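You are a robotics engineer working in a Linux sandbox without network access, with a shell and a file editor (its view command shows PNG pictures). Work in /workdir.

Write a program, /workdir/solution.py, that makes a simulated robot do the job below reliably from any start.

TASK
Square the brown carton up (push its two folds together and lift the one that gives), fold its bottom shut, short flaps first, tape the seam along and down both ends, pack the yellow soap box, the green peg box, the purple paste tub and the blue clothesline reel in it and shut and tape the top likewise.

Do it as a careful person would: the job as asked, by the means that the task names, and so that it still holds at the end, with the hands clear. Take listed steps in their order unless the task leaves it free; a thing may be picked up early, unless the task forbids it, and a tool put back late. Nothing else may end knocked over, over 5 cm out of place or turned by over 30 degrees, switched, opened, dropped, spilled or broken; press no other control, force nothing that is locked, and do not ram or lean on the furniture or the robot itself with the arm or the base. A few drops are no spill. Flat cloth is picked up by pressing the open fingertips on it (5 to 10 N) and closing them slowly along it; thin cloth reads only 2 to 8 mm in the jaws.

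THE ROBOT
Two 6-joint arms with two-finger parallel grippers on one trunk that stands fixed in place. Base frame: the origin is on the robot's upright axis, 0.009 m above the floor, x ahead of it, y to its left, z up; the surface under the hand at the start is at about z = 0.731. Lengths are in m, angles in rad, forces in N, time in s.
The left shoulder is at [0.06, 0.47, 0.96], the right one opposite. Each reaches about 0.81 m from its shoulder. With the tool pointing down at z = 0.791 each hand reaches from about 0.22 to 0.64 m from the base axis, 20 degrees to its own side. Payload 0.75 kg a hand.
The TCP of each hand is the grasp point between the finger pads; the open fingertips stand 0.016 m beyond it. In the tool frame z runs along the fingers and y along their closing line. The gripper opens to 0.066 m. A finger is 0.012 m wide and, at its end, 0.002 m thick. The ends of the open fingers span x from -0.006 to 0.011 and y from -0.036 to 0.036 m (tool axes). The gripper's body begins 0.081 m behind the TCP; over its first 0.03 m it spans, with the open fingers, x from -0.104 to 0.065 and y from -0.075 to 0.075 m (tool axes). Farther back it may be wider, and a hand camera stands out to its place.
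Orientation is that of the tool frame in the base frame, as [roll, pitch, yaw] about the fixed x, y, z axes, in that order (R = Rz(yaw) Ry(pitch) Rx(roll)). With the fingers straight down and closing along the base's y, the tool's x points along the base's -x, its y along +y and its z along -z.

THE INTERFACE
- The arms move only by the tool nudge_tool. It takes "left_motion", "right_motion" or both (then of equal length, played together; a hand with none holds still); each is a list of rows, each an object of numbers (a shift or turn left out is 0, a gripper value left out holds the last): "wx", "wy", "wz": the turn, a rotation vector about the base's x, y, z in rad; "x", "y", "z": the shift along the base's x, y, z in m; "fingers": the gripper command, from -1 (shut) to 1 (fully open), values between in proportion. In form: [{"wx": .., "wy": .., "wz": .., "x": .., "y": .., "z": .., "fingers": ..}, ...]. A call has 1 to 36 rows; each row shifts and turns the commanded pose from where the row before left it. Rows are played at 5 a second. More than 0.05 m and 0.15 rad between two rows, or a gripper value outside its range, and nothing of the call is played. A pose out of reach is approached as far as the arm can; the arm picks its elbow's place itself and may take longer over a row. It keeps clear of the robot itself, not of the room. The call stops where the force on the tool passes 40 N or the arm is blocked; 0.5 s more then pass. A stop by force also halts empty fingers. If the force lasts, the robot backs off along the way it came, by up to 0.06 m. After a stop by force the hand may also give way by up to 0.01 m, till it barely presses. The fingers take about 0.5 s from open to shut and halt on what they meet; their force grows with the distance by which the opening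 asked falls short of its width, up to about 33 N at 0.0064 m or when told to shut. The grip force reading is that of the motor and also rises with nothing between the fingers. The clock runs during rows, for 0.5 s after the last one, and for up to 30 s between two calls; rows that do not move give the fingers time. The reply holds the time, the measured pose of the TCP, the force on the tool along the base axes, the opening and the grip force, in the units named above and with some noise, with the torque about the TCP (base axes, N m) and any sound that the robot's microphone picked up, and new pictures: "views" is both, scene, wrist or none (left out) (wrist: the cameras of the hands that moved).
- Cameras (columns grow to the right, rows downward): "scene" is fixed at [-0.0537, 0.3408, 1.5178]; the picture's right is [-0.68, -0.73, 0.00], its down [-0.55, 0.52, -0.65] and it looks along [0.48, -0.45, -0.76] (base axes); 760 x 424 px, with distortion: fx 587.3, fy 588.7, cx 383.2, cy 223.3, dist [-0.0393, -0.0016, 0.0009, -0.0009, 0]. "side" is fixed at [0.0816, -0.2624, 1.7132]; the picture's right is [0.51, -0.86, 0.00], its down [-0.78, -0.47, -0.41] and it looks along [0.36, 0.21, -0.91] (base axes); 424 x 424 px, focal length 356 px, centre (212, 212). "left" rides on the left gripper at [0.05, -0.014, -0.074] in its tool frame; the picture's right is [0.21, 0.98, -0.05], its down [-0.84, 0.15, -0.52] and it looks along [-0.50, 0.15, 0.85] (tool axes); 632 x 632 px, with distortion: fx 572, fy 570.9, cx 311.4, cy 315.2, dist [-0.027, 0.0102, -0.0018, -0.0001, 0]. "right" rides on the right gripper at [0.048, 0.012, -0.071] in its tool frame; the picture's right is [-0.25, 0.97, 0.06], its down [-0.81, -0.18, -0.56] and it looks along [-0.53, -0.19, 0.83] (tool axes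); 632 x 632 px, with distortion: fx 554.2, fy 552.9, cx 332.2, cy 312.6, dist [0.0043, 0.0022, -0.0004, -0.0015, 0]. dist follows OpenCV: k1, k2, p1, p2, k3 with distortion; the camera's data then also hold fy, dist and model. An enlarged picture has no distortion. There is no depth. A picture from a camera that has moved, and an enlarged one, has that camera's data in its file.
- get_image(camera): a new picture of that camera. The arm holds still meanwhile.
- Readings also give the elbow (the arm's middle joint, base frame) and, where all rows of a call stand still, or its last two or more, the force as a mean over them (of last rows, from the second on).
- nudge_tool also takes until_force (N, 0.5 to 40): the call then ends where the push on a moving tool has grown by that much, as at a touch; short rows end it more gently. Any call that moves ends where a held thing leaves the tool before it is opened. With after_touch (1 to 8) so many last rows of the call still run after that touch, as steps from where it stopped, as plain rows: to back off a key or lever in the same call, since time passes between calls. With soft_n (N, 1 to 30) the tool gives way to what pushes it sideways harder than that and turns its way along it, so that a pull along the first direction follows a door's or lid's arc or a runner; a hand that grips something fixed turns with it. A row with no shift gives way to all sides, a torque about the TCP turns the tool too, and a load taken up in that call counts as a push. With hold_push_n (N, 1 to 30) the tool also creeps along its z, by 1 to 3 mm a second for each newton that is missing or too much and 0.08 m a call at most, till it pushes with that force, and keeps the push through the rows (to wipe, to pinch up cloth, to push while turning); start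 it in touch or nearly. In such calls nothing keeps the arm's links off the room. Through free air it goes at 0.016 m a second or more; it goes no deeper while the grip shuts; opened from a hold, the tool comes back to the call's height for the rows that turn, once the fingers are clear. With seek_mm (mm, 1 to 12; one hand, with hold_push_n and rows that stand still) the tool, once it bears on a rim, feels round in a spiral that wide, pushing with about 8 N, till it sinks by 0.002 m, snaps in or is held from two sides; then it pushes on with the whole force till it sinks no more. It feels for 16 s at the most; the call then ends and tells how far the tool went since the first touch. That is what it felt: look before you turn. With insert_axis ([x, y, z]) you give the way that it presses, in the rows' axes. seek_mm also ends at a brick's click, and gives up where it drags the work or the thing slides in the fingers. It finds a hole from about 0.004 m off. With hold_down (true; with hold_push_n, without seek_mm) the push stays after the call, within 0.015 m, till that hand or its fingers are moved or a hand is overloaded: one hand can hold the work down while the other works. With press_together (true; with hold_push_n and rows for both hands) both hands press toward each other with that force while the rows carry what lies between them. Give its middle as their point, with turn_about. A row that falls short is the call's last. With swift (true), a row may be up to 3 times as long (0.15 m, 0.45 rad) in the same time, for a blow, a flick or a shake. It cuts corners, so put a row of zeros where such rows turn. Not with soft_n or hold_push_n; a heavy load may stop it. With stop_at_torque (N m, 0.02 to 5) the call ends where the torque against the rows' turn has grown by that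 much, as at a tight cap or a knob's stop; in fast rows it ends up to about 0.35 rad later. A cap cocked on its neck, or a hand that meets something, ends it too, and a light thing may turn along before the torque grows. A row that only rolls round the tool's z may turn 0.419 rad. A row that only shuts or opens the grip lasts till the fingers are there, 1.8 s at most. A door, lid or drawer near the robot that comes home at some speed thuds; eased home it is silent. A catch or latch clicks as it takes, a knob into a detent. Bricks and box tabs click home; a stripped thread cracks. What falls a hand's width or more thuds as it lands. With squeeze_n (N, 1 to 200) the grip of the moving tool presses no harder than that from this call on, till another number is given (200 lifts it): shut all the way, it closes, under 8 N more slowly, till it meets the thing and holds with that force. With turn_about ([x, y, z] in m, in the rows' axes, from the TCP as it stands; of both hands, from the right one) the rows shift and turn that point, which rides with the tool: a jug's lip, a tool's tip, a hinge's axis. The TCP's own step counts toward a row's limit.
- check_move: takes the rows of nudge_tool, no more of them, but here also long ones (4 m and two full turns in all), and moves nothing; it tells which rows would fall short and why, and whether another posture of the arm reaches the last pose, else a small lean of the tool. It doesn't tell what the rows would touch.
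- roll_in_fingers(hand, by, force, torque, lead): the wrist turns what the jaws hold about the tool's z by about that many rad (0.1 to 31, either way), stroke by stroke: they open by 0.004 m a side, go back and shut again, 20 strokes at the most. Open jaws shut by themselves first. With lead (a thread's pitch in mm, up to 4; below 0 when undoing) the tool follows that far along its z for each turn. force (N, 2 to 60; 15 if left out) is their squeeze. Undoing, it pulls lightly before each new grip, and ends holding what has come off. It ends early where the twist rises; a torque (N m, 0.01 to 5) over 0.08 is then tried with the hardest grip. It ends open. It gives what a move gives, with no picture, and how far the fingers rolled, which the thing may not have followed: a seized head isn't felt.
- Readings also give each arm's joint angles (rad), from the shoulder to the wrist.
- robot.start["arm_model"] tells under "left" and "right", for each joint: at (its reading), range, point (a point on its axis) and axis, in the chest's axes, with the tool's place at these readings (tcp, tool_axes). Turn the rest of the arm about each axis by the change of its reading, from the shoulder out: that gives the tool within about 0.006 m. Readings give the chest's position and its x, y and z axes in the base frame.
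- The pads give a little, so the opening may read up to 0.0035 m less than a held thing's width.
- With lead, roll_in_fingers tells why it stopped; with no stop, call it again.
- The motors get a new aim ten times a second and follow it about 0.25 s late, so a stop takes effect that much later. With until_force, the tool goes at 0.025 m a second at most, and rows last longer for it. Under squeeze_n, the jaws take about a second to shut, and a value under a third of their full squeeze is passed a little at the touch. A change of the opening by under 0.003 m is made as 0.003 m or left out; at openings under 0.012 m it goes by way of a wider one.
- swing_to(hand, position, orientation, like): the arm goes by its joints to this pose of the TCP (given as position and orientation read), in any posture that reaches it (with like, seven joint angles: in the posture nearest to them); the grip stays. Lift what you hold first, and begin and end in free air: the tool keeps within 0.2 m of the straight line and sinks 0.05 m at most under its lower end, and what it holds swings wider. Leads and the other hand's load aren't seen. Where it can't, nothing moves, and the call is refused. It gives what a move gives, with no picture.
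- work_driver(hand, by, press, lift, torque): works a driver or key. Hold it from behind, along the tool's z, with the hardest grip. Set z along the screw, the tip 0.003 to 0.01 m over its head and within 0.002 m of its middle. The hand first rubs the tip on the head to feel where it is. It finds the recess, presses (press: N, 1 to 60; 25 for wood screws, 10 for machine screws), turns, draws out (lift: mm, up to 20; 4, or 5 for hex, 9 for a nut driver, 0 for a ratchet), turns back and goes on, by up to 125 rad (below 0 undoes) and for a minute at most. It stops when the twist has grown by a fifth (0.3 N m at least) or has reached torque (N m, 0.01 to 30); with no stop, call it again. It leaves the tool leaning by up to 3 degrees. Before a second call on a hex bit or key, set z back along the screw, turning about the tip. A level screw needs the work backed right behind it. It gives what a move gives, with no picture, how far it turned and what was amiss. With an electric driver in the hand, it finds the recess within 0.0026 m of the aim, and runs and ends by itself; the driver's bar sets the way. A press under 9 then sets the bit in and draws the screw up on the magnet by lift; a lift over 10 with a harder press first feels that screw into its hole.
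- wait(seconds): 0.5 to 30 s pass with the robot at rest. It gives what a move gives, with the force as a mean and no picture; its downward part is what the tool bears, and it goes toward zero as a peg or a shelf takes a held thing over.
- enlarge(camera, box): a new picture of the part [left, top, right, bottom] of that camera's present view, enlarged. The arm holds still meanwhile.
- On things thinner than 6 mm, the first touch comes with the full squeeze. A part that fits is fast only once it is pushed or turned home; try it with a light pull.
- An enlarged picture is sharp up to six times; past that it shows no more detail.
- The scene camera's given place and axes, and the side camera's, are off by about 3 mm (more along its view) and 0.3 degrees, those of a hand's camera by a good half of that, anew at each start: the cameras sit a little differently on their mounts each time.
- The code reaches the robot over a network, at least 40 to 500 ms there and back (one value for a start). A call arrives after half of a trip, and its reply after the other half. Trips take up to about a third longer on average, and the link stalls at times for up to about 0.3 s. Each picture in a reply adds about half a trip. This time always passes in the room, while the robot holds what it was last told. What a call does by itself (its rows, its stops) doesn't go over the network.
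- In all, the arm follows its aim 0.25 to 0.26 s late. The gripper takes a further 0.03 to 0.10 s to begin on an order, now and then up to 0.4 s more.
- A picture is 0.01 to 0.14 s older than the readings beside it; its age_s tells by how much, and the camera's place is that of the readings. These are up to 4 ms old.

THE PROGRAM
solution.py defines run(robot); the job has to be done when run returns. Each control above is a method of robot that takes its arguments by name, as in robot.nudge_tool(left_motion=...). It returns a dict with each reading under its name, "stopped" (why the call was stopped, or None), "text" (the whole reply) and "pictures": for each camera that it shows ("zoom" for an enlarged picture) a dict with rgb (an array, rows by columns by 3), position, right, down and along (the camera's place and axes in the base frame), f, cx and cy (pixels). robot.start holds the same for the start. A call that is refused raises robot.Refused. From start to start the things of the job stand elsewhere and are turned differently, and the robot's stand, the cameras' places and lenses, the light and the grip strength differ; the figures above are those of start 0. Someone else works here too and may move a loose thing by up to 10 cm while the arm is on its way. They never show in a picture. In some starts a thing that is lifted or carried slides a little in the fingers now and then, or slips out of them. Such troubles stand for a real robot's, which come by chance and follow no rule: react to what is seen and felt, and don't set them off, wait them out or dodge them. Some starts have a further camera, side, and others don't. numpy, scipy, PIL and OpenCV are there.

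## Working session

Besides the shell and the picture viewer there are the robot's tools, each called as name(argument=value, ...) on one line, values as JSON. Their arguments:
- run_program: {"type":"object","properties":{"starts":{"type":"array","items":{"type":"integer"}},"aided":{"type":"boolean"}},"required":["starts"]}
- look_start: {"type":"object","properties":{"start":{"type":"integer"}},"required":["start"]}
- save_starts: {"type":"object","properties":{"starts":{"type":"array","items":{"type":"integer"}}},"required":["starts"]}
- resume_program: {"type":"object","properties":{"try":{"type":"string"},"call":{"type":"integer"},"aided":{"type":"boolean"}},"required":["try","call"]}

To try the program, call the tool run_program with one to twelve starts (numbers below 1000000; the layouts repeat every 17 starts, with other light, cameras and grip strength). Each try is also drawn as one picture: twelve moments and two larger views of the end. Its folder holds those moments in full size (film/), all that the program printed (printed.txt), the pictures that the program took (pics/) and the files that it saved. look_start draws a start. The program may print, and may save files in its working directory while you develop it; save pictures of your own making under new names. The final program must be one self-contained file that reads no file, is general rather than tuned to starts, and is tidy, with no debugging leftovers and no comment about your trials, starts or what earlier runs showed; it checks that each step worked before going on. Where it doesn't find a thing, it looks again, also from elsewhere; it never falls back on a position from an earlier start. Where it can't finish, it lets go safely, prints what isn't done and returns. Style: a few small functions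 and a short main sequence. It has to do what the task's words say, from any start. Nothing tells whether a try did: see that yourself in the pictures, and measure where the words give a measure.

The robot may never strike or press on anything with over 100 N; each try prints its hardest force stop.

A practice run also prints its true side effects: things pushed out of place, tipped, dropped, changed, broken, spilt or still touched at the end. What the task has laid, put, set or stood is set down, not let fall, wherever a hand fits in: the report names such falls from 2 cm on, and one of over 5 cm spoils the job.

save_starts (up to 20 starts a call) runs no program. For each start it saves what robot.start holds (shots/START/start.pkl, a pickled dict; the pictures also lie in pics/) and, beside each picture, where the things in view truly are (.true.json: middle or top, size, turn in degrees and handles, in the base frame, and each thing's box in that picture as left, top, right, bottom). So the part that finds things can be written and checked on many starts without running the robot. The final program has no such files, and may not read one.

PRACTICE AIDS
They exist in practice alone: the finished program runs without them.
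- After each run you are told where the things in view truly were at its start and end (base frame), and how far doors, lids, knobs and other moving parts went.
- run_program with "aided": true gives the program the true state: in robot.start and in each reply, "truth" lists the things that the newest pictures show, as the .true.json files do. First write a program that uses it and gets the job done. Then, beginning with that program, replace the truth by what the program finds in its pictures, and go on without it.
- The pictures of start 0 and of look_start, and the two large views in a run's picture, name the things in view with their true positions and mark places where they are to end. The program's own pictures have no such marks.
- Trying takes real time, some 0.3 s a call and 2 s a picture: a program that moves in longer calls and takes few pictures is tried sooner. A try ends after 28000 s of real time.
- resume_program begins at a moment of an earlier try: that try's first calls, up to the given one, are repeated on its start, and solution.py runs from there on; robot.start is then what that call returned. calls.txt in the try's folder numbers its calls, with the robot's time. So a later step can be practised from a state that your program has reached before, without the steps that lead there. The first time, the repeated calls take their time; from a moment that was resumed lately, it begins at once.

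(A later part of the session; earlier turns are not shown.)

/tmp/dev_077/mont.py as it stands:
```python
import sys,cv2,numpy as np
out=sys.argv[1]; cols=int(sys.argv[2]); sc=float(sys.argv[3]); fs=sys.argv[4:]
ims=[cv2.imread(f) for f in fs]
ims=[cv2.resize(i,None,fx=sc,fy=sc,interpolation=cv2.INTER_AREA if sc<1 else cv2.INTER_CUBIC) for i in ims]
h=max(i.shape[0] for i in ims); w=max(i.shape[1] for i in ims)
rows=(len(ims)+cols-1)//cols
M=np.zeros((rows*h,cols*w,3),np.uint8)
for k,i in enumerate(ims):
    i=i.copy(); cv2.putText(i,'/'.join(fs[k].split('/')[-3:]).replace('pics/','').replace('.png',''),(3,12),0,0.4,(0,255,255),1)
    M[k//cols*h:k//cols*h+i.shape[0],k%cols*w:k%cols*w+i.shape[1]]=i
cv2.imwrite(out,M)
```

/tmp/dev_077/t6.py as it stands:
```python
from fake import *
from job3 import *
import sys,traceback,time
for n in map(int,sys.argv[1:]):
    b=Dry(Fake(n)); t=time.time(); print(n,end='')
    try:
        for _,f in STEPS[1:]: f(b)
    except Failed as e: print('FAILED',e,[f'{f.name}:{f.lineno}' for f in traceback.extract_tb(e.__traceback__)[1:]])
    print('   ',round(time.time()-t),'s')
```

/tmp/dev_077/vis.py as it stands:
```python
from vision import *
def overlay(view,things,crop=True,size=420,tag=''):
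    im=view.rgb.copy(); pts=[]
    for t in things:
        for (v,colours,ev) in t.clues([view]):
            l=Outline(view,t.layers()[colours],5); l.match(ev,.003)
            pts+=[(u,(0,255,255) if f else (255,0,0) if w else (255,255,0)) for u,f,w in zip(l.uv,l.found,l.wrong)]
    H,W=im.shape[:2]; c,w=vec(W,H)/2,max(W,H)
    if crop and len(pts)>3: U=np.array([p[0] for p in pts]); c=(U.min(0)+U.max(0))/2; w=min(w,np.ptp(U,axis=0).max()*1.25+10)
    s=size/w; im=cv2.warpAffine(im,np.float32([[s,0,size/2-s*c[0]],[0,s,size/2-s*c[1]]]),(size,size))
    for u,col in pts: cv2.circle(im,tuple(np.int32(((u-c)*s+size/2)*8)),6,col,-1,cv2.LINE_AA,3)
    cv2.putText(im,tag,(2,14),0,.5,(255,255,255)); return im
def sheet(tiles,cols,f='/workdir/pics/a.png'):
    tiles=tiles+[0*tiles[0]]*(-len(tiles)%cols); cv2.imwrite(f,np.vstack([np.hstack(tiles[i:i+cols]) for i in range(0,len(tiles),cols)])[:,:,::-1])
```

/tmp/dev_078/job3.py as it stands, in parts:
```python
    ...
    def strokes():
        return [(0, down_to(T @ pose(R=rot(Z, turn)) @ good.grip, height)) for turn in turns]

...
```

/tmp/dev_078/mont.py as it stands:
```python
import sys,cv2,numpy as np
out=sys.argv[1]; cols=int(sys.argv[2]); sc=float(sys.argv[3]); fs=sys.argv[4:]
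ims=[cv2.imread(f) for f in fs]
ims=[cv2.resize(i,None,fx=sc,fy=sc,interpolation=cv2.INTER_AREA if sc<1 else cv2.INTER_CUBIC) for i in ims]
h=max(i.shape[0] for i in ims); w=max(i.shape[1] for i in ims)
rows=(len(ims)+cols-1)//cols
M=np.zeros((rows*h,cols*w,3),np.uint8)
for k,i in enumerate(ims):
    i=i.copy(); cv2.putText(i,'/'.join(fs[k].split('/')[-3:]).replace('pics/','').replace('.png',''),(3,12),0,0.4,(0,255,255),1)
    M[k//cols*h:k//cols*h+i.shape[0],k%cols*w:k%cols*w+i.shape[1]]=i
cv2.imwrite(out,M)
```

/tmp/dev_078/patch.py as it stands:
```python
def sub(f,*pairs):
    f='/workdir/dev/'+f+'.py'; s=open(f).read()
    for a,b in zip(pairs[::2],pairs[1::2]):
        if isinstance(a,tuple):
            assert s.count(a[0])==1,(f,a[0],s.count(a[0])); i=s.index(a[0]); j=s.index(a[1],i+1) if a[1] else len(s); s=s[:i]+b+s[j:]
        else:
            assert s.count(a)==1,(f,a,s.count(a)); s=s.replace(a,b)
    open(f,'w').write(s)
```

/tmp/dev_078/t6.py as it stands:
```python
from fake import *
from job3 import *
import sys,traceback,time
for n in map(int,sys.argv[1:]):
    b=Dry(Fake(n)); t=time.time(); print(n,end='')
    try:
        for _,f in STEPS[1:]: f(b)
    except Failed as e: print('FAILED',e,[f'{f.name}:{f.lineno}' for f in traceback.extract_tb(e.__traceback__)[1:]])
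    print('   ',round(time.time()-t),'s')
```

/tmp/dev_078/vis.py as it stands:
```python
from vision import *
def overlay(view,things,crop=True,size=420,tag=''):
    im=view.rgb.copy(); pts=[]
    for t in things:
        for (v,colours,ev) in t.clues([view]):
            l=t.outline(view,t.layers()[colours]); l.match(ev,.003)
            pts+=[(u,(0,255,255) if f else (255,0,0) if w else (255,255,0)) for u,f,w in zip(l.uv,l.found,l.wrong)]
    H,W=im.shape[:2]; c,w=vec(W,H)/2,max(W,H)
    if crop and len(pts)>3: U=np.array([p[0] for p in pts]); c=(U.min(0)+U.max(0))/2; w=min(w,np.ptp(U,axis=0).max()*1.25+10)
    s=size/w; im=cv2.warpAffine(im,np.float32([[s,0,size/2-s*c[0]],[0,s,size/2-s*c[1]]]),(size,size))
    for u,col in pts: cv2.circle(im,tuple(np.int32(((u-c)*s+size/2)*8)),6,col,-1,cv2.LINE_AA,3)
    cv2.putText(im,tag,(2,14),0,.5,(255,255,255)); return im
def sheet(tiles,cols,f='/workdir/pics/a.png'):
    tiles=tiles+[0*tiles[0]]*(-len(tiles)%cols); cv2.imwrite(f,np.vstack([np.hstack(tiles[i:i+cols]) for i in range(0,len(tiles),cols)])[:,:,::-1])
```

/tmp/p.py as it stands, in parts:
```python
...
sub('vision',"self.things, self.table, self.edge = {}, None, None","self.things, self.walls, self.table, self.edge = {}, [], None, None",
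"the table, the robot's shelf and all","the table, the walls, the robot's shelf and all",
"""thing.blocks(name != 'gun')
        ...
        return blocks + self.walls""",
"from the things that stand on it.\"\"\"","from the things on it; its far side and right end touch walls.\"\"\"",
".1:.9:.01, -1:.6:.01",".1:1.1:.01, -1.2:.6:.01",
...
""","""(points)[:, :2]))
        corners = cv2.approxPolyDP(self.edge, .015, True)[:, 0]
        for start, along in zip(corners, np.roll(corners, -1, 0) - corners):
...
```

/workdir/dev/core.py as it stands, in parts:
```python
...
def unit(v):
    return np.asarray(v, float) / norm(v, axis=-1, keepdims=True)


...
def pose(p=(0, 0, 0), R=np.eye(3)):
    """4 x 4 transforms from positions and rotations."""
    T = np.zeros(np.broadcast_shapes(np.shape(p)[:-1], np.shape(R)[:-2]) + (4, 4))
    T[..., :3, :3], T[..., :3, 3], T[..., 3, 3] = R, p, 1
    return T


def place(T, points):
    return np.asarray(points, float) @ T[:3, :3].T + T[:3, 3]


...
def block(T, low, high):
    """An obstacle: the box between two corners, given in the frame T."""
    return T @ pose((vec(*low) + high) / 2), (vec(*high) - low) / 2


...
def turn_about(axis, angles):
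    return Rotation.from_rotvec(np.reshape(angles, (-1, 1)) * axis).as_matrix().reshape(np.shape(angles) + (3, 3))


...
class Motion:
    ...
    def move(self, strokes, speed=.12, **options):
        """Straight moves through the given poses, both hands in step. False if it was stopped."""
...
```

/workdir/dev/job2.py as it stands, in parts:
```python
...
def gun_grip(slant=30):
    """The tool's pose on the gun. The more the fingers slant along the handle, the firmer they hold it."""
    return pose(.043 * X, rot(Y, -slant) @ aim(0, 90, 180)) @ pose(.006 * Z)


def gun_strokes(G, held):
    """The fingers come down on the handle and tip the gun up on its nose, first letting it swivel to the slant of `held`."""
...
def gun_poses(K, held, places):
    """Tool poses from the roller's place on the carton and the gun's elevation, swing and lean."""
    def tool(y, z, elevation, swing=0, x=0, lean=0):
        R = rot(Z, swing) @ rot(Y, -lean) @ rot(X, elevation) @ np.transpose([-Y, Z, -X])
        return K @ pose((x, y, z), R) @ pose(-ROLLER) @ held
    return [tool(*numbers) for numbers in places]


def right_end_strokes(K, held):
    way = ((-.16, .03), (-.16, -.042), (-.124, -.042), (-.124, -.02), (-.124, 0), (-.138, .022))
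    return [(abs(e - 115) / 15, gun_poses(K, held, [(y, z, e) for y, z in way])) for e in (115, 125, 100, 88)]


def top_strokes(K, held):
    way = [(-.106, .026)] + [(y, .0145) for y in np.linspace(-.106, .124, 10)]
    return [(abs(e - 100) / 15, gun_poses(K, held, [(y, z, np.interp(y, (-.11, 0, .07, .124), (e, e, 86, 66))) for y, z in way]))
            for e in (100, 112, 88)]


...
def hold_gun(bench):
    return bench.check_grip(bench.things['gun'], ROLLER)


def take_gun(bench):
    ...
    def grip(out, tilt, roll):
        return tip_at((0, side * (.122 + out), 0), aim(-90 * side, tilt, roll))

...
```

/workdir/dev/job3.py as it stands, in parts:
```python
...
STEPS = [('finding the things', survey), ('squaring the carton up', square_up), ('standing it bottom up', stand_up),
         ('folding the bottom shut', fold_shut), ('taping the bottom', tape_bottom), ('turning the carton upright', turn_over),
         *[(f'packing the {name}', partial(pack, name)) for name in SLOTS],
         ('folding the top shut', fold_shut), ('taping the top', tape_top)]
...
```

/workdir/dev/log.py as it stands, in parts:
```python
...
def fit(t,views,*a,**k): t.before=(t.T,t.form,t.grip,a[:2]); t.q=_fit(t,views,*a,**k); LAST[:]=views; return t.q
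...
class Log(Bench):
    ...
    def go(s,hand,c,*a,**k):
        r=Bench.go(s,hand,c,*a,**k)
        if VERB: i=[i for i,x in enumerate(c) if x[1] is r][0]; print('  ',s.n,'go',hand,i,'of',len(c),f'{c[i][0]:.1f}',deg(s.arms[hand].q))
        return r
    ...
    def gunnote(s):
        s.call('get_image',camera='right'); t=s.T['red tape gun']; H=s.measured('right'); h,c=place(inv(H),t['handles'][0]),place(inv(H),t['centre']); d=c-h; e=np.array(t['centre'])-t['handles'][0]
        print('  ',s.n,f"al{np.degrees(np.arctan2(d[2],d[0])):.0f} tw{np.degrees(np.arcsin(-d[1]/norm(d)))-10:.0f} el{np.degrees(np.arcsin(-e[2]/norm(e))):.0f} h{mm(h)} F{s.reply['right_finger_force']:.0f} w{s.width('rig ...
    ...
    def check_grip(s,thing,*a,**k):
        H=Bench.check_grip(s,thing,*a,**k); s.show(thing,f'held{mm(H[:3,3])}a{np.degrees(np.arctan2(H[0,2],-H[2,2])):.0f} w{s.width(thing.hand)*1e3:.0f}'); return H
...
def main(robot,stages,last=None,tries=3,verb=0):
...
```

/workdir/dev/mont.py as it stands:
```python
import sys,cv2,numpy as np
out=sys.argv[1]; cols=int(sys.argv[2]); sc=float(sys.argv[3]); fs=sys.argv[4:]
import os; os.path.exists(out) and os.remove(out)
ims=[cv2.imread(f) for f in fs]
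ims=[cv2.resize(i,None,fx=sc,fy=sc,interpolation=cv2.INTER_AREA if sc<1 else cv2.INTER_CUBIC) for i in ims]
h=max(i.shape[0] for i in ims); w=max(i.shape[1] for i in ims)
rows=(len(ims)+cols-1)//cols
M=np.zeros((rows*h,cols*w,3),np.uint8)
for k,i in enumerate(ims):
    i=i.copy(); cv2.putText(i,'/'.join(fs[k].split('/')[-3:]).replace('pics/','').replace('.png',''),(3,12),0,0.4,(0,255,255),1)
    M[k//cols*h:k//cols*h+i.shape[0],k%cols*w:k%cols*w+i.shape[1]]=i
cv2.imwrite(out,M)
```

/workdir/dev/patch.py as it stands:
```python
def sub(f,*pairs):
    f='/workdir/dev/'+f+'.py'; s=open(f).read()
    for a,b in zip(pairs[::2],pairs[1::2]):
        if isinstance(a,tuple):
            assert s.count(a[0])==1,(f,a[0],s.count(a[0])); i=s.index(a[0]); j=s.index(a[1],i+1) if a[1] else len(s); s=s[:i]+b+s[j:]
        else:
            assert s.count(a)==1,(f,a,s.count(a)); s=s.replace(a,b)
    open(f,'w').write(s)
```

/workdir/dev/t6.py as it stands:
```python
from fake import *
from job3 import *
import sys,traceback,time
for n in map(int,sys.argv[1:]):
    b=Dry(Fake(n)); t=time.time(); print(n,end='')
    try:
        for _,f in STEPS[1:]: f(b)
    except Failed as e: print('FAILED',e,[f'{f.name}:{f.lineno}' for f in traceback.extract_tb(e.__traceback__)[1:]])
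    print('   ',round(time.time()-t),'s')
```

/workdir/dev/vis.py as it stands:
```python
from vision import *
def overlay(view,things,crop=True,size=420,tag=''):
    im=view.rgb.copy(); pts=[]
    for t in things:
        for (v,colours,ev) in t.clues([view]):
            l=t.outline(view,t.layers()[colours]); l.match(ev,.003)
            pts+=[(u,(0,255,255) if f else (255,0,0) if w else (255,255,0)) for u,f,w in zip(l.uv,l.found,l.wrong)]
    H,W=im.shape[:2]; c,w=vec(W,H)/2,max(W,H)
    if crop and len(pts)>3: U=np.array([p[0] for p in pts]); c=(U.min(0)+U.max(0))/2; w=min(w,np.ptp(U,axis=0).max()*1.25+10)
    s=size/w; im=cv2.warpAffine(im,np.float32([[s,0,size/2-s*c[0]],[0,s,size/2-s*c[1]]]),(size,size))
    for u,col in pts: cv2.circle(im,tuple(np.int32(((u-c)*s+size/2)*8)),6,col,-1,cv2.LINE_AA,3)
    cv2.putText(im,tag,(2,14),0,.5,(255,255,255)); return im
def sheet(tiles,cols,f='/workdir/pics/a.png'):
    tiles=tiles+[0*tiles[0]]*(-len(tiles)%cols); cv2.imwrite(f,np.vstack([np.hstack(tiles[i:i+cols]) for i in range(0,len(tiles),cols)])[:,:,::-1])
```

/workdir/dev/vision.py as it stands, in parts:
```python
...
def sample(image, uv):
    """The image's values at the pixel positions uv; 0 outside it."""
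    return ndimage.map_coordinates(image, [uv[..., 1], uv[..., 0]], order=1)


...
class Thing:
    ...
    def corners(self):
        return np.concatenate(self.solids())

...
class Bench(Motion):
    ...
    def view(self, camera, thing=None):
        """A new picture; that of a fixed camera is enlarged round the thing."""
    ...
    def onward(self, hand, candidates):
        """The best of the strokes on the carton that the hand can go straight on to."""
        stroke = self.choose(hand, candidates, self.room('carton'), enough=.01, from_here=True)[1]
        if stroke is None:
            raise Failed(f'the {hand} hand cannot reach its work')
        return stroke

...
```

```bash
cd /workdir/dev; python3 - <<'E'
s=open('/tmp/p.py').read()
a=s.index("        corners = cv2.approxPolyDP"); b=s.index('""",',a)
s=s[:a]+"""        corners, ahead = cv2.approxPolyDP(self.edge, .015, True)[:, 0], self.things['leaflet'].T[:2, 0]
        start, (x, y) = max(zip(corners, np.roll(corners, -1, 0) - corners), key=lambda side: side[1] @ ahead - .8 * norm(side[1]))
        self.walls = [block(pose((*start, 0), turn_about(Z, np.arctan2(y, x))), (-.6, -.3, 0), (1, 0, 2))]
"""+s[b:]
s=s.replace("its far side and right end touch walls","its right end touches a wall").replace("the table, the walls,","the table, the wall,")
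s+='''
sub('job2',"np.linspace(-.106, .124, 10)","np.linspace(-.106, .117, 10)","(-.11, 0, .07, .124)","(-.11, 0, .065, .117)",
"(.143, .002, e), (.125, .002, e), (.125, -.022, e), (.125, -.046, e), (.139, -.052, 56),","(.145, -.002, e), (.127, -.002, e), (.127, -.022, e), (.127, -.044, e), (.139, -.05, 56),",
"bench.check_grip(bench.things['gun'], ROLLER)","bench.check_grip(bench.things['gun'], ROLLER, (gun_grip(36), gun_grip(49)))",
"[pose(.04 * Z) @ poses[-1]]","[pose(.06 * Z) @ poses[-1]]",
("    stroke = bench.go('right', [(cost, poses[:0:-1])","    bench.move(dict(right=[pose(.004"),
"""    for _ in range(2):
        stroke = bench.go('right', [(cost, poses[:0:-1]) for cost, poses in gun_strokes(G, hold_gun(bench))], but=(), enough=-.003)
""",
"def roll(bench, normal, force, poses):","def roll(bench, normal, force, most, poses):",
"np.arange(max(more - .5, 0), 5, 1.5)","np.arange(max(more - .5, 0), most - force + .1, 1.5)",
("    bench.go('right', [(a + b, end + top)","    end = bench.onward('right', right_end"),
"""    hanging = gun_poses(K, gun_grip(22), [(-.19, .04, 100)])
    bench.go('right', [(a + b, hanging + end + top) for (a, end), (b, top) in product(right_end_strokes(K, held), top_strokes(K, held))])
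    for squeeze in (12, 200):  # in a looser grip the gun swings back if its weight has swivelled it
        bench.grip(dict(right=0), squeeze_n=squeeze)
""",
"""    K, held = bench.things['carton'].T, hold_gun(bench)
""","""    K, held = bench.things['carton'].T, gun_grip(36)
""",
"""    bench.move(dict(right=stroke[4:]), .08)
""","""    bench.move(dict(right=stroke[4:]), .08)
    hold_gun(bench)
""",
"K[:3, 1], 6, end","K[:3, 1], 6, 9, end","-Z, 6.5, top","-Z, 6.5, 11, top","-Z, 7, top","-Z, 7, 11.5, top","-Z, 4.5, top","-Z, 4.5, 4.5, top","-K[:3, 1], 4.5, end","-K[:3, 1], 4, 5.5, end",
"""        seen = (sample(1. - view.hidden, uv) > .9).all(1) & [unit(eye - spot) @ normal > .2 for spot, normal in spots]
        tints.append(sample(view.chroma @ (.5, -.85), uv) @ (-.5, .5, .5, -.5) * seen)
""","""        orange = sample(ndimage.uniform_filter(view.chroma @ (.5, -.85), 5), uv)
        seen = (orange > .2).all(1) & [unit(eye - spot) @ normal > .2 for spot, normal in spots]
        tints.append(orange @ (-.5, .5, .5, -.5) * seen)
""","np.max(tints, 0).min() < .2:","np.max(tints, 0).min() < .14:",
"strokes(K, gun_grip()), .026","strokes(K, gun_grip(40)), .026")
sub('fake',"        s.edge=cv2","        s.walls=[block(F,(-1,-1.2,-1),(1,min(-.74,place(inv(F),s.things['gun'].corners())[:,1].min()-.15),2))]\\n        s.edge=cv2")
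'''
open('/tmp/p.py','w').write(s)
E
cp /tmp/p.py p.py; python3 p.py; python3 t6.py 0 1 2 3 4 5 6 7 8 > /tmp/a.txt & python3 t6.py 9 10 11 12 13 14 15 16 >/tmp/b.txt; wait; cat /tmp/a.txt /tmp/b.txt | grep -v "place [sp]\|place clo" | sed 's/  */ /g; s/0\. /0 /g; s/0\.[0-4]/0/g; s/place//' | tr '\n' ' ' | sed 's/ s /s\n/g'
```

```text
0  carton [ 330 -240.] 20 3.3 [0 0 0 0 0 0.8 0 0 0 0 0 0 0 ]   gun [ 426. -759.] 55 1.5 [0 0.6 0] +0 +0 +0 +0 +0 +0 +0 +0 +0 +0 +0 +0 +0 +0 +0 +0  carton [ 390 -210.] 20 3.7 [0 0 0 1.6 0 0 0.6 0.8 0 0 0] +0 +0 +0 +0 +0 +0 +0 +0 +0 +0 +0 +0 +0 +0 +0 +0 43s
1  carton [ 450 -210.] 20 10.6 [0 3.1 0 0 0 0.9 0 0 1.7 3.4 0 0 0 ]   gun [ 535. -708.] 55 2.5 [0 1.2 0.5] +0 +0 +0 +0 +0 +0 +0 +0 +0 +0 +0 +0 +0 +0 +0 +0  carton [ 450 -210.] 20 5.3 [0 0 0 2.3 0 0 0 0 0 0 1. ] +0 +0 +0 +0 +0 +0 +0 +0 +0 +0 +0 +0 +0 +0 +0 +0 45s
2  carton [ 420 -210.] 20 7.8 [0 2.8 0 0 0 0 0 0 1.5 1.8 0.7 0 0 ]   gun [ 487. -540.] -28 2.5 [0 1.2 0.8] +0 +0 +0 +0 +0 +0 +0 +0 +0 +0 +0 +0 +0 +0 +0 +0  carton [ 420 -210.] 20 3.7 [0 0 0 1.7 0 0 0 0.8 0 0 0] +0 +0 +0 +0 +0 +0 +0 +0 +0 +0 +0 +0 +0 +0 +0 +0 47s
3  carton [ 390 -240.] 15 4.4 [0 2.2 0 0 0 0.7 0 0 0 0 0 0 0 ]   gun [ 489. -692.] 42 1.3 [0 0.6 0] +0 +0 +0 +0 +0 +0 +0 +0 +0 +0 +0 +0 +0 +0 +0 +0  carton [ 390 -240.] 15 3.7 [0 0 0 1.2 0 0 0.8 0.5 0 0 0] +0 +0 +0 +0 +0 +0 +0 +0 +0 +0 +0 +0 +0 +0 +0 +0 52s
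4  carton [360 -90.] 35 18.1 [2.3 5.8 0 0 0 0.8 0 0 1. 2.6 2.7 0 0]   gun [ 665. -469.] 31 3.6 [0 0.9 2.8] +0 +0 +0 +0 +0 +0 +0 +0 +0 +0 +0 +0 +0 +0 +0 +0  carton [ 420 -150.] 30 10.8 [3.4 0 2. 1.6 0 0 0 0.9 0 0 1.5] +0 +0 +0 +0 +0 +0 +0 +0 +0 +0 +0 +0 +0 +0 +0 +0 53s
5  carton [ 420 -210.] 20 7.9 [0 2.7 0 0 0 0 0 0 1.4 0.5 2.1 0 0 ]   gun [ 417. -686.] -10 1.9 [0 0.6 0] +0 +0 +0 +0 +0 +0 +0 +0 +0 +0 +0 +0 +0 +0 +0 +0  carton [ 420 -210.] 20 3.6 [0 0 0 1.7 0 0 0 0.8 0 0 0] +0 +0 +0 +0 +0 +0 +0 +0 +0 +0 +0 +0 +0 +0 +0 +0 63s
6  carton [ 390 -240.] 15 5.2 [0 2.2 0 0 0 0.7 0 0 0 0 0.8 0 0 ]   gun [ 440 -576.] -30 3.8 [0 2.1 0.8] +0 +0 +0 +0 +0 +0 +0 +0 +0 +0 +0 +0 +0 +0 +0 +0  carton [ 390 -210.] 20 4.7 [0 0 1.5 1.6 0 0 0 0.8 0 0 0] +0 +0 +0 +0 +0 +0 +0 +0 +0 +0 +0 +0 +0 +0 +0 +0 68s
7  carton [ 420 -210.] 20 7.4 [0.9 2.9 0 0 0 0 0 0 1.5 0.9 0 0 0 ]   gun [ 500 -711.] 38 1.5 [0 0.6 0.5] +0 +0 +0 +0 +0 +0 +0 +0 +0 +0 +0 +0 +0 +0 +0 +0  carton [ 420 -210.] 20 4.6 [0.9 0 0 1.7 0 0 0 0.8 0 0 0] +0 +0 +0 +0 +0 +0 +0 +0 +0 +0 +0 +0 +0 +0 +0 +0 57s
8  carton [ 360 -240.] 15 5.9 [0 2.1 0 0 0 0 0 0 0 0 2.4 0 0 ]   gun [ 418. -655.] 0 1.7 [0 0.6 0] +0 +0 +0 +0 +0 +0 +0 +0 +0 +0 +0 +0 +0 +0 +0 +0  carton [ 390 -210.] 20 3.1 [0 0 0 1.5 0 0 0 0.8 0 0 0] +0 +0 +0 +0 +0 +0 +0 +0 +0 +0 +0 +0 +0 +0 +0 +0 82s
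9  carton [ 360 -240.] 15 4.1 [0 2.1 0 0 0 0 0 0 0 0 0.7 0 0 ]   gun [ 252. -548.] -55 1.6 [0 0.6 0.7] +0 +0 +0 +0 +0 +0 +0 +0 +0 +0 +0 +0 +0 +0 +0 +0  carton [ 390 -210.] 20 3.2 [0 0 0 1.6 0 0 0 0.8 0 0 0] +0 +0 +0 +0 +0 +0 +0 +0 +0 +0 +0 +0 +0 +0 +0 +0 41s
10  carton [ 330 -240.] 20 4.1 [0 0 0 0 0 0.8 0 0 0.6 0 0.6 0 0 ]   gun [ 254. -661.] 0 1.2 [0 0.6 0] +0 +0 +0 +0 +0 +0 +0 +0 +0 +0 +0 +0 +0 +0 +0 +0  carton [ 390 -240.] 15 3.1 [0 0 0 1.2 0 0 0 0 0 0 0] +0 +0 +0 +0 +0 +0 +0 +0 +0 +0 +0 +0 +0 +0 +0 +0 58s
11  carton [ 420 -210.] 20 15.8 [8.7 2.6 0 0 0 0 0 0 1.3 0.5 1.5 0 0 ]   gun [ 306. -777.] -35 2.0 [0 0.6 0.6] +0 +0 +0 +0 +0 +0 +0 +0 +0 +0 +0 +0 +0 +0 +0 +0  carton [ 420 -210.] 20 12.0 [6.3 2.1 0 1.7 0 0 0 0.9 0 0 0] +0 +0 +0 +0 +0 +0 +0 +0 +0 +0 +0 +0 +0 +0 +0 +0 53s
12  carton [ 330 -240.] 20 4.8 [0.5 0 0 0 0 0.8 0 0 0 0.9 0 0 0 ]   gun [ 171. -687.] 5 0.8 [0 0.6 0] +0 +0 +0 +0 +0 +0 +0 +0 +0 +0 +0 +0 +0 +0 +0 +0  carton [ 330 -240.] 15 10 [0 4.9 0 0.7 0 0 1.3 0.8 1. 0 0] +0 +0 +0 +0 +0 +0 +0 +0 +0 +0 +0 +0 +0 +0 +0 +0 42s
13  carton [ 360 -210.] 25 4.6 [0 0.5 0 0 0 0.8 0 0 1.5 0 0 0 0 ]   gun [ 344. -495.] -55 1.2 [0 0.6 0] +0 +0 +0 +0 +0 +0 +0 +0 +0 +0 +0 +0 +0 +0 +0 +0  carton [ 390 -240.] 15 3.1 [0 0 0 1.2 0 0 0 0 0 0 0] +0 +0 +0 +0 +0 +0 +0 +0 +0 +0 +0 +0 +0 +0 +0 +0 60s
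14  carton [ 420 -210.] 20 6.6 [0 2.8 0 0 0 0 0 0 1.5 1. 0 0 0 ]   gun [ 517. -612.] 20 1.5 [0 0.6 0.5] +0 +0 +0 +0 +0 +0 +0 +0 +0 +0 +0 +0 +0 +0 +0 +0  carton [ 420 -210.] 20 3.7 [0 0 0 1.7 0 0 0 0.8 0 0 0] +0 +0 +0 +0 +0 +0 +0 +0 +0 +0 +0 +0 +0 +0 +0 +0 54s
15  carton [ 360 -240.] 15 3.7 [0 2.1 0 0 0 0 0 0 0 0 0 0 0 ]   gun [ 485. -641.] 45 1.3 [0 0.6 0] +0 +0 +0 +0 +0 +0 +0 +0 +0 +0 +0 +0 +0 +0 +0 +0  carton [ 390 -240.] 15 3.3 [0 0 0 1.2 0 0 0.6 0 0 0 0] +0 +0 +0 +0 +0 +0 +0 +0 +0 +0 +0 +0 +0 +0 +0 +0 64s
16  carton [ 330 -240.] 20 5.3 [0 0 0 0 0 0.8 0 0 0.6 0 1.9 0 0 ]   gun [ 417. -679.] -3 1.7 [0 0.6 0] +0 +0 +0 +0 +0 +0 +0 +0 +0 +0 +0 +0 +0 +0 +0 +0  carton [ 390 -210.] 20 3.1 [0 0 0 1.5 0 0 0 0.8 0 0 0] +0 +0 +0 +0 +0 +0 +0 +0 +0 +0 +0 +0 +0 +0 +0 +0 82s
```

```bash
cd /workdir; dev/stub 5 1 2; cat >> dev/log.py <<'E'
Log.walls=[]
E
```

```text
(no output)
```

resume_program(try="082_start20", call=227, aided=true)

```text
start 20: the program ran to its end; ended at 807 s after 157 calls; force stops 1, the hardest at 40 N; side effects: none; picture: runs/086_start20/film.png
truly, at the start (base frame, m): brown carton middle [0.41, -0.124, 0.737], turned -92.0 degrees; yellow soap box middle [0.619, 0.153, 0.765], turned -93.0 degrees; brown carton inside top [0.365, -0.122, 0.823], turned -92.0 degrees; green peg box middle [0.537, 0.202, 0.767], turned -78.0 degrees; purple paste tub middle [0.446, 0.25, 0.766], turned -120.0 degrees; blue clothesline reel middle [0.455, 0.144, 0.764], turned -168.0 degrees; brown carton left bottom flap middle [0.321, -0.085, 0.744], turned to 0.0 degrees (shut 90.0, open 0.0); brown carton front bottom flap middle [0.316, -0.12, 0.737], turned to 0.0 degrees (shut 90.0, open 0.0); brown carton left wall middle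 [0.411, -0.089, 0.744], turned to 2.0 degrees (shut 90.0, open 0.0); brown carton back bottom flap middle [0.31, -0.29, 0.746], turned to 0.0 degrees (shut 90.0, open 0.0); brown carton back wall middle [0.403, -0.294, 0.746], turned to 178.0 degrees (shut 90.0, open 0.0); brown carton left top flap middle [0.501, -0.092, 0.744], turned to 0.0 degrees (shut 90.0, open 0.0); brown carton front top flap middle [0.504, -0.128, 0.737], turned to 0.0 degrees (shut 90.0, open 0.0); brown carton right bottom flap middle [0.312, -0.325, 0.74], turned to -0.0 degrees (shut 90.0, open 0.0); brown carton right wall middle [0.402, -0.329, 0.74], turned to 2.0 degrees (shut 90.0, open 0.0); brown carton back top flap middle [0.497, -0.297, 0.746], turned to 0.0 degrees (shut 90.0, open 0.0)
truly, at the end (base frame, m): brown carton middle [0.3, -0.262, 0.871], turned -72.0 degrees; yellow soap box middle [0.619, 0.153, 0.765], turned -93.0 degrees; brown carton inside top [0.383, -0.235, 0.916], turned -72.0 degrees; green peg box middle [0.537, 0.202, 0.767], turned -78.0 degrees; purple paste tub middle [0.446, 0.25, 0.766], turned -120.0 degrees; blue clothesline reel middle [0.455, 0.144, 0.764], turned -168.0 degrees; brown carton right wall middle [0.422, -0.352, 0.871], turned to 88.6 degrees (shut 90.0, open 0.0); brown carton left wall middle [0.345, -0.121, 0.871], turned to 88.6 degrees (shut 90.0, open 0.0); brown carton right bottom flap middle [0.409, -0.311, 0.916], turned to 93.4 degrees (shut 90.0, open 0.0); brown carton left bottom flap middle [0.358, -0.162, 0.918], turned to 89.9 degrees (shut 90.0, open 0.0); brown carton right top flap middle [0.422, -0.352, 0.781], turned to 0.0 degrees (shut 90.0, open 0.0); brown carton front bottom flap middle [0.341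, -0.248, 0.922], turned to 90.2 degrees (shut 90.0, open 0.0); red tape gun middle [0.539, -0.64, 0.764], turned 25.0 degrees; brown carton front top flap middle [0.301, -0.262, 0.778], turned to 1.6 degrees (shut 90.0, open 0.0); brown carton left top flap middle [0.345, -0.121, 0.781], turned to -0.0 degrees (shut 90.0, open 0.0); brown carton back bottom flap middle [0.426, -0.225, 0.922], turned to 90.2 degrees (shut 90.0, open 0.0)
truly, parts that move: brown carton left bottom flap turns from 90 (shut) to 0 (open) degrees: 0 at the start, 0 to 90 on the way, 89.9 at the end; brown carton front bottom flap turns from 90 (shut) to 0 (open) degrees: 0 at the start, 0 to 90.3 on the way, 90.2 at the end; brown carton left wall turns from 90 (shut) to 0 (open) degrees: 2 at the start, 2 to 88.6 on the way, 88.6 at the end; brown carton back bottom flap turns from 90 (shut) to 0 (open) degrees: 0 at the start, 0 to 90.3 on the way, 90.2 at the end; brown carton back wall turns from 90 (shut) to 0 (open) degrees: 178 at the start, 91.4 to 178 on the way, 91.4 at the end; brown carton left top flap turns from 90 (shut) to 0 (open) degrees: 0 at the start, 0 to 0 on the way, -0 at the end; brown carton front top flap turns from 90 (shut) to 0 (open) degrees: 0 at the start, 0 to 2 on the way, 1.6 at the end; brown carton right bottom flap turns from 90 (shut) to 0 (open) degrees: -0 at the start, -0 to 93.5 on the way, 93.4 at the end
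!! 382 the tape has a gap ['tape_bottom:376', 'tape:280', 'check_tape:267']
FAILED 384 taping the bottom
```

```bash
cd /workdir && dev/l 086 240 | sed 's/ s-\?0\...$//; s/ lag.*//; s/F20 //' | awk '{k=$2$3$4; if(k!=p)print; p=k}' | tr '\n' ';'
```

```text
242 al30 tw0 el15 h(-42 -1 -32) F12 w22.1 (1 0 -6);245 al50 tw0 el69 h(-25 -1 -40) w21.8 (1 0 -7);249 held(43 -1 -3)a43 w22 gun q0.67 (454 -584)46 err (-5 -5 -6)(15 15 3);252 al49 tw1 el63 h(-20 -2 -43) w21.8 (1 0 -1);252 go right 0 of 12 0.0 (-18 -21 119 67 40 -67);258 held(41 -1 0)a44 w22 gun q0.66 (454 -491)-162 err (17 5 4)(-4 6 -7);260 al50 tw1 el76 h(-19 -2 -43) w21.8 (0 1 -1);r    262 al50 tw6 el80 h(-18 3 -43) w23.0 (6 -7 -4);.    264 al50 tw7 el80 h(-19 4 -42) w23.4 (1 -3 -9);266 al50 tw7 el80 h(-18 4 -42) w23.4 (2 -6 -7);r    268 al50 tw7 el80 h(-18 4 -42) w23.4 (4 -6 -6);+3.0 r    270 al50 tw7 el81 h(-18 4 -42) w23.7 (2 -5 -9);+2.5    271 roller (-2 -112 -1) true (5 -136 -13);273 al50 tw1 el76 h(-18 -1 -41) w21.8 (-4 2 -7);277 held(41 -1 0)a47 w22 gun q0.42 (462 -490)-163 err (15 5 -1)(0 6 0);279 al49 tw0 el87 h(-18 -2 -41) w21.8 (2 -2 -6);281 al50 tw0 el86 h(-18 -2 -41) w21.8 (1 0 -6);r    283 al49 tw0 el88 h(-18 -2 -40) w21.8 (2 0 3);. r    285 al48 tw0 el88 h(-18 -2 -40) w21.8 (4 -2 4);. r    287 al48 tw0 el88 h(-19 -2 -40) w21.8 (3 -1 4);. r    289 al48 tw0 el89 h(-19 -2 -41) w21.8 (4 -1 3);.    290 roller (0 -32 12) true (-9 -34 14);292 al47 tw0 el89 h(-20 -2 -40) w21.8 (4 0 3);r    296 al47 tw0 el89 h(-20 -3 -40) w21.8 (-1 -3 0);. r    298 al47 tw-1 el86 h(-20 -3 -39) w21.8 (-2 -3 0);. r, rip    300 al47 tw-1 el81 h(-20 -3 -40) w21.8 (-1 -4 0);. r    302 al46 tw-1 el75 h(-21 -3 -38) w21.8 (-1 -4 1);.    303 roller (1 65 13) true (-11 65 14);306 carton q0.98 (386 -234)18 err (2 2 0) r(0 0 0) -1/-1 88/90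 90/90 89/90 93/93;310 held(39 -1 -1)a42 w22 gun q0.45 (372 -185)-163 err (13 5 -3)(-6 0 -2);313 al46 tw-1 el75 h(-20 -3 -38) w21.8 (0 -4 1);316 go left 20 of 81 1.0 (-45 52 52 105 -54 48);318 al46 tw0 el75 h(-21 -2 -38) w21.8 (-2 -4 0);r    322 al46 tw0 el66 h(-21 -2 -38) w21.8 (-1 -5 -3);. r    324 al46 tw0 el56 h(-22 -2 -37) w21.8 (-2 -6 -4);.    325 roller (-16 118 11) true (-11 115 14);327 al46 tw0 el40 h(-23 -2 -38) w21.8 (-1 -9 -7);329 al49 tw0 el17 h(-17 -1 -34) F19 w21.8 (0 -9 -5);331 al43 tw-8 el24 h(-18 -5 -31) w24.0 (1 14 -5);+1.5    335 al43 tw-9 el26 h(-18 -7 -32) w24.3 (-1 4 -1);+1.0    337 al43 tw-9 el25 h(-19 -7 -31) w24.3 (0 1 -2);+0.5    338 roller (0 119 -42) true (-1 133 -64);340 al43 tw-9 el53 h(-17 -7 -32) w24.3 (1 9 -4);342 al43 tw-9 el54 h(-18 -7 -33) w24.3 (0 -8 -4);[347] snap    348 al48 tw-7 el70 h(-14 -6 -35) w23.4 (1 2 -6);352 held(38 -1 -1)a42 w23 gun q0.33 (330 -68)-163 err (14 6 4)(-8 -3 2);354 al47 tw-1 el55 h(-18 -1 -33) w22.1 (-8 3 -6);354 go right 90 of 135 0.2 (-22 35 54 -8 96 102);357 held(47 0 -4)a50 w22 gun q0.19 (507 -699)56 err (-3 -9 7)(-16 -11 2);359 al48 tw-1 el50 h(-18 -1 -34) F19 w22.1 (9 -4 -4);359 go right 90 of 135 0.2 (-23 31 63 -3 86 109);[360] stopped in row 20 (right hand): the held thing left the tool;361 al29 tw-12 el0 h(-79 -14 15) F16 w0.0 (1 -1 0);[362] stopped in row 10 (right hand): the force on the tool passed its limit at 40 N (the readings are from after the stop);363 al30 tw-11 el0 h(-68 -12 -3) F16 w0.0 (-1 0 4);366 r(0 0 -4) (384 -236 871) y18 t(0 0) -1 90 90 90 nan;370 go right 9 of 60 0.8 (-55 -9 136 -136 -75 34);374 go left 0 of 45 0.0 (-63 6 83 -3 76 15);378 carton q0.88 (385 -234)18 err (2 3 0) r(0 0 0) -1/-1 88/90 90/90 88/90 93/93;tint 49 49 49 48 50 48 49 49 49 50 50 50 50 48 48 45 43 43 46 47 41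 44 0 0 0;!! 382 the tape has a gap ['tape_bottom:376', 'tape:280', 'check_tape:267'];FAILED 384 taping the bottom;
```

```bash
cd /workdir/runs/086_start20; grep -c . calls.txt; sed -n '1p;100,112p' calls.txt | tr '\n' ';'; ls pics/*right.png | sed 's/pics.//; s/_right.png//' | tr '\n' ' '
```

```text
384
1 3.9 s nudge_tool;100 248.2 s get_image;101 250.5 s nudge_tool;102 253.2 s nudge_tool;103 254.7 s nudge_tool;104 255.2 s enlarge;105 255.9 s enlarge;106 256.5 s get_image;107 257.1 s get_image;108 258.2 s enlarge;109 258.8 s enlarge;110 259.4 s get_image;111 260.0 s get_image;112 262.4 s nudge_tool;269 275 284 287 292 295 301 303 305 307 309 312 314 315 317 321 323 325 327 329 331 333 334 336 338 340 343 345 347 348 355 358 361 363 365 368 370 371 373 375 377 379 381 383 384 386 388 390 392 394 399 401 404 406 408 410 426 430 
```

```bash
cd /workdir/runs/086_start20/pics; ls *left.png | tr '\n' ' '; python3 /workdir/dev/mont.py /workdir/pics/a.png 4 .55 269_right.png 275_right.png 375_right.png 381_right.png $(ls *left.png | awk -F_ '$1>275' | head -2) 404_right.png 406_right.png
```

```text
274_left.png 291_left.png 300_left.png 320_left.png 351_left.png 354_left.png 397_left.png 425_left.png 429_left.png 
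```

View /workdir/pics/a.png

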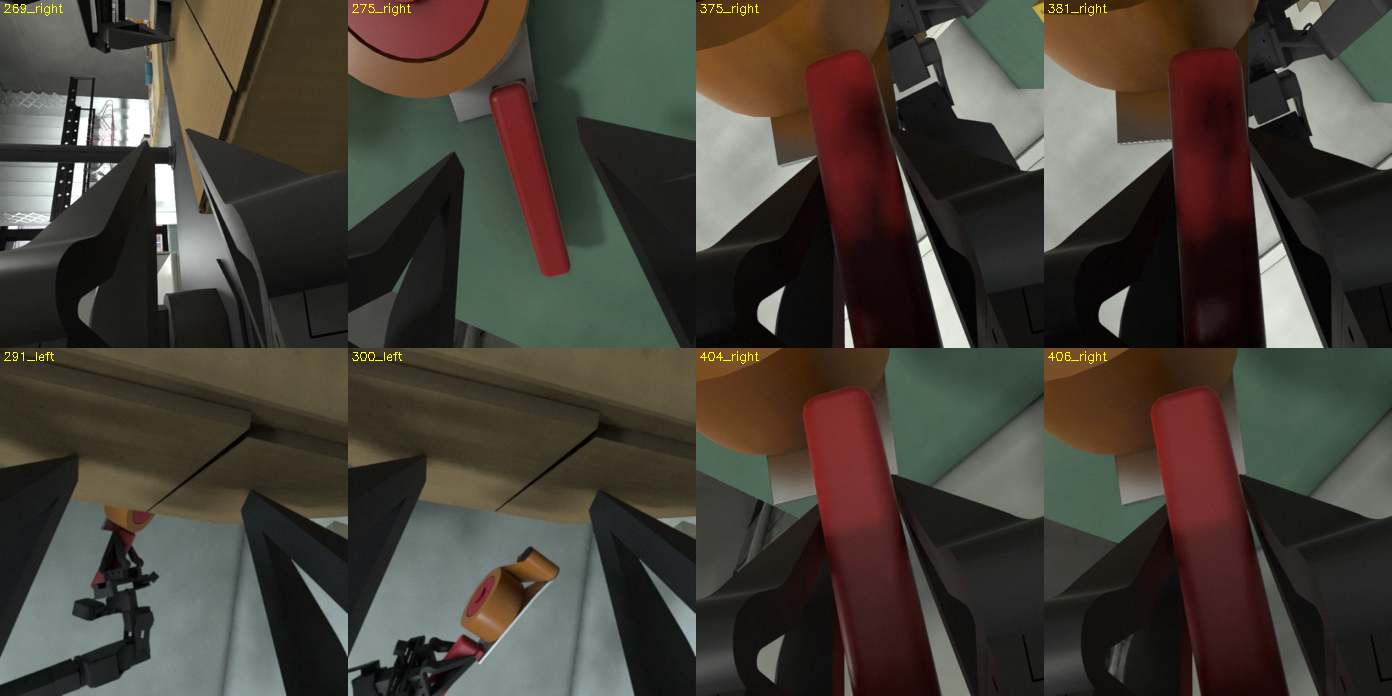

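```bash
cd /workdir
cat > /workdir/solution.py <<'E'
import sys; sys.path.insert(0,'/workdir/dev')
from log import main,Log
import job3
from job2 import *
def one(b):
    take_gun(b); b.gunnote(); K=b.things['carton'].T
    H=lambda a: gun_poses(K,gun_grip(35),[(-.22,.04,95)])[0]@inv(gun_grip(35))@gun_grip(a)
    b.go('right',[(0,[H(50),H(0),H(60)])]); b.gunnote()
    for a in (30,20,10,0,-10,20,35,45,55,65,30):
        b.move(dict(right=[H(a)]),.08); print(a,end=''); b.gunnote()
    for s in (12,8,200): b.grip(dict(right=0),squeeze_n=s); print(s,end=''); b.gunnote()
def run(robot): main(robot,job3.STEPS[:4]+[('x',one)],None,1,0)
E
```

```text
(no output)
```

resume_program(try="082_start20", call=227, aided=true)

```text
start 20: the program ran to its end; ended at 650 s after 50 calls; force stops 0; side effects: parcel back bottom is still touched; parcel front bottom is still touched; parcel gun is still touched; picture: runs/087_start20/film.png
truly, at the start (base frame, m): brown carton middle [0.41, -0.124, 0.737], turned -92.0 degrees; yellow soap box middle [0.619, 0.153, 0.765], turned -93.0 degrees; brown carton inside top [0.365, -0.122, 0.823], turned -92.0 degrees; green peg box middle [0.537, 0.202, 0.767], turned -78.0 degrees; purple paste tub middle [0.446, 0.25, 0.766], turned -120.0 degrees; blue clothesline reel middle [0.455, 0.144, 0.764], turned -168.0 degrees; brown carton left bottom flap middle [0.321, -0.085, 0.744], turned to 0.0 degrees (shut 90.0, open 0.0); brown carton front bottom flap middle [0.316, -0.12, 0.737], turned to 0.0 degrees (shut 90.0, open 0.0); brown carton left wall middle [0.411, -0.089, 0.744], turned to 2.0 degrees (shut 90.0, open 0.0); brown carton back bottom flap middle [0.31, -0.29, 0.746], turned to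 0.0 degrees (shut 90.0, open 0.0); brown carton back wall middle [0.403, -0.294, 0.746], turned to 178.0 degrees (shut 90.0, open 0.0); brown carton left top flap middle [0.501, -0.092, 0.744], turned to 0.0 degrees (shut 90.0, open 0.0); brown carton front top flap middle [0.504, -0.128, 0.737], turned to 0.0 degrees (shut 90.0, open 0.0); brown carton right bottom flap middle [0.312, -0.325, 0.74], turned to -0.0 degrees (shut 90.0, open 0.0); brown carton right wall middle [0.402, -0.329, 0.74], turned to 2.0 degrees (shut 90.0, open 0.0); brown carton back top flap middle [0.497, -0.297, 0.746], turned to 0.0 degrees (shut 90.0, open 0.0)
truly, at the end (base frame, m): brown carton middle [0.3, -0.262, 0.871], turned -72.0 degrees; yellow soap box middle [0.619, 0.153, 0.765], turned -93.0 degrees; brown carton inside top [0.383, -0.236, 0.916], turned -72.0 degrees; green peg box middle [0.537, 0.202, 0.767], turned -78.0 degrees; purple paste tub middle [0.446, 0.25, 0.766], turned -120.0 degrees; blue clothesline reel middle [0.455, 0.144, 0.764], turned -168.0 degrees; brown carton left bottom flap middle [0.358, -0.163, 0.918], turned to 90.0 degrees (shut 90.0, open 0.0); red tape gun middle [0.472, -0.503, 1.096], turned 38.0 degrees; brown carton left wall middle [0.346, -0.122, 0.871], turned to 88.6 degrees (shut 90.0, open 0.0); brown carton front bottom flap middle [0.341, -0.249, 0.922], turned to 90.3 degrees (shut 90.0, open 0.0); brown carton back bottom flap middle [0.425, -0.226, 0.922], turned to 90.3 degrees (shut 90.0, open 0.0); brown carton back wall middle [0.467, -0.213, 0.871], turned to 91.4 degrees (shut 90.0, open 0.0); brown carton right bottom flap middle [0.408, -0.313, 0.916], turned to 93.4 degrees (shut 90.0, open 0.0); brown carton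 left top flap middle [0.346, -0.122, 0.781], turned to -0.0 degrees (shut 90.0, open 0.0); brown carton front top flap middle [0.301, -0.262, 0.778], turned to 1.9 degrees (shut 90.0, open 0.0); brown carton back top flap middle [0.466, -0.213, 0.778], turned to 0.8 degrees (shut 90.0, open 0.0)
truly, parts that move: brown carton left bottom flap turns from 90 (shut) to 0 (open) degrees: 0 at the start, 0 to 90 on the way, 90 at the end; brown carton front bottom flap turns from 90 (shut) to 0 (open) degrees: 0 at the start, 0 to 90.3 on the way, 90.3 at the end; brown carton left wall turns from 90 (shut) to 0 (open) degrees: 2 at the start, 2 to 88.6 on the way, 88.6 at the end; brown carton back bottom flap turns from 90 (shut) to 0 (open) degrees: 0 at the start, 0 to 90.3 on the way, 90.3 at the end; brown carton back wall turns from 90 (shut) to 0 (open) degrees: 178 at the start, 91.4 to 178 on the way, 91.4 at the end; brown carton left top flap turns from 90 (shut) to 0 (open) degrees: 0 at the start, 0 to 0 on the way, -0 at the end; brown carton front top flap turns from 90 (shut) to 0 (open) degrees: 0 at the start, 0 to 2 on the way, 1.9 at the end; brown carton right bottom flap turns from 90 (shut) to 0 (open) degrees: -0 at the start, -0 to 93.5 on the way, 93.4 at the end
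```

```bash
cd /workdir && dev/l 087 | sed 's/ (.*lag.*)//'
```

```text
233 gun q0.61 (438 -605)48 err (4 6 -1)(5 5 -1)
244 held(42 -1 -3)a42 w22 gun q0.64 (454 -584)45 err (-4 -3 -7)(15 11 4)
245 al47 tw1 el67 h(-27 -1 -38) F20 w21.8 s0.19
249 al49 tw0 el84 h(-15 0 -42) F20 w21.8 s0.12
30   251 al49 tw0 el71 h(-19 1 -43) F20 w21.8 s0.02
20   253 al49 tw-1 el61 h(-18 -1 -44) F20 w21.8 s0.03
10   255 al49 tw0 el51 h(-19 1 -44) F19 w21.8 s0.08
0   257 al48 tw0 el42 h(-21 1 -44) F20 w21.8 s0.13
-10   259 al21 tw0 el59 h(-44 1 -27) F20 w22.1 s0.17
20   261 al20 tw0 el84 h(-40 2 -25) F20 w21.8 s0.03
35   263 al19 tw0 el74 h(-39 1 -24) F20 w21.8 s0.05
45   265 al21 tw0 el66 h(-37 -1 -25) F20 w21.8 s0.09
55   267 al41 tw0 el76 h(-21 0 -38) F20 w22.1 s0.14
65   269 al42 tw0 el67 h(-21 -1 -38) F20 w21.8 s0.18
30   271 al43 tw-1 el76 h(-21 -1 -40) F20 w21.8 s0.02
12   273 al43 tw-1 el76 h(-22 0 -40) F12 w21.8 s0.02
8   275 al44 tw-1 el75 h(-21 0 -41) F8 w22.1 s0.02
200   277 al44 tw-1 el75 h(-21 0 -41) F20 w21.8 s0.02
== 277 done: x
```

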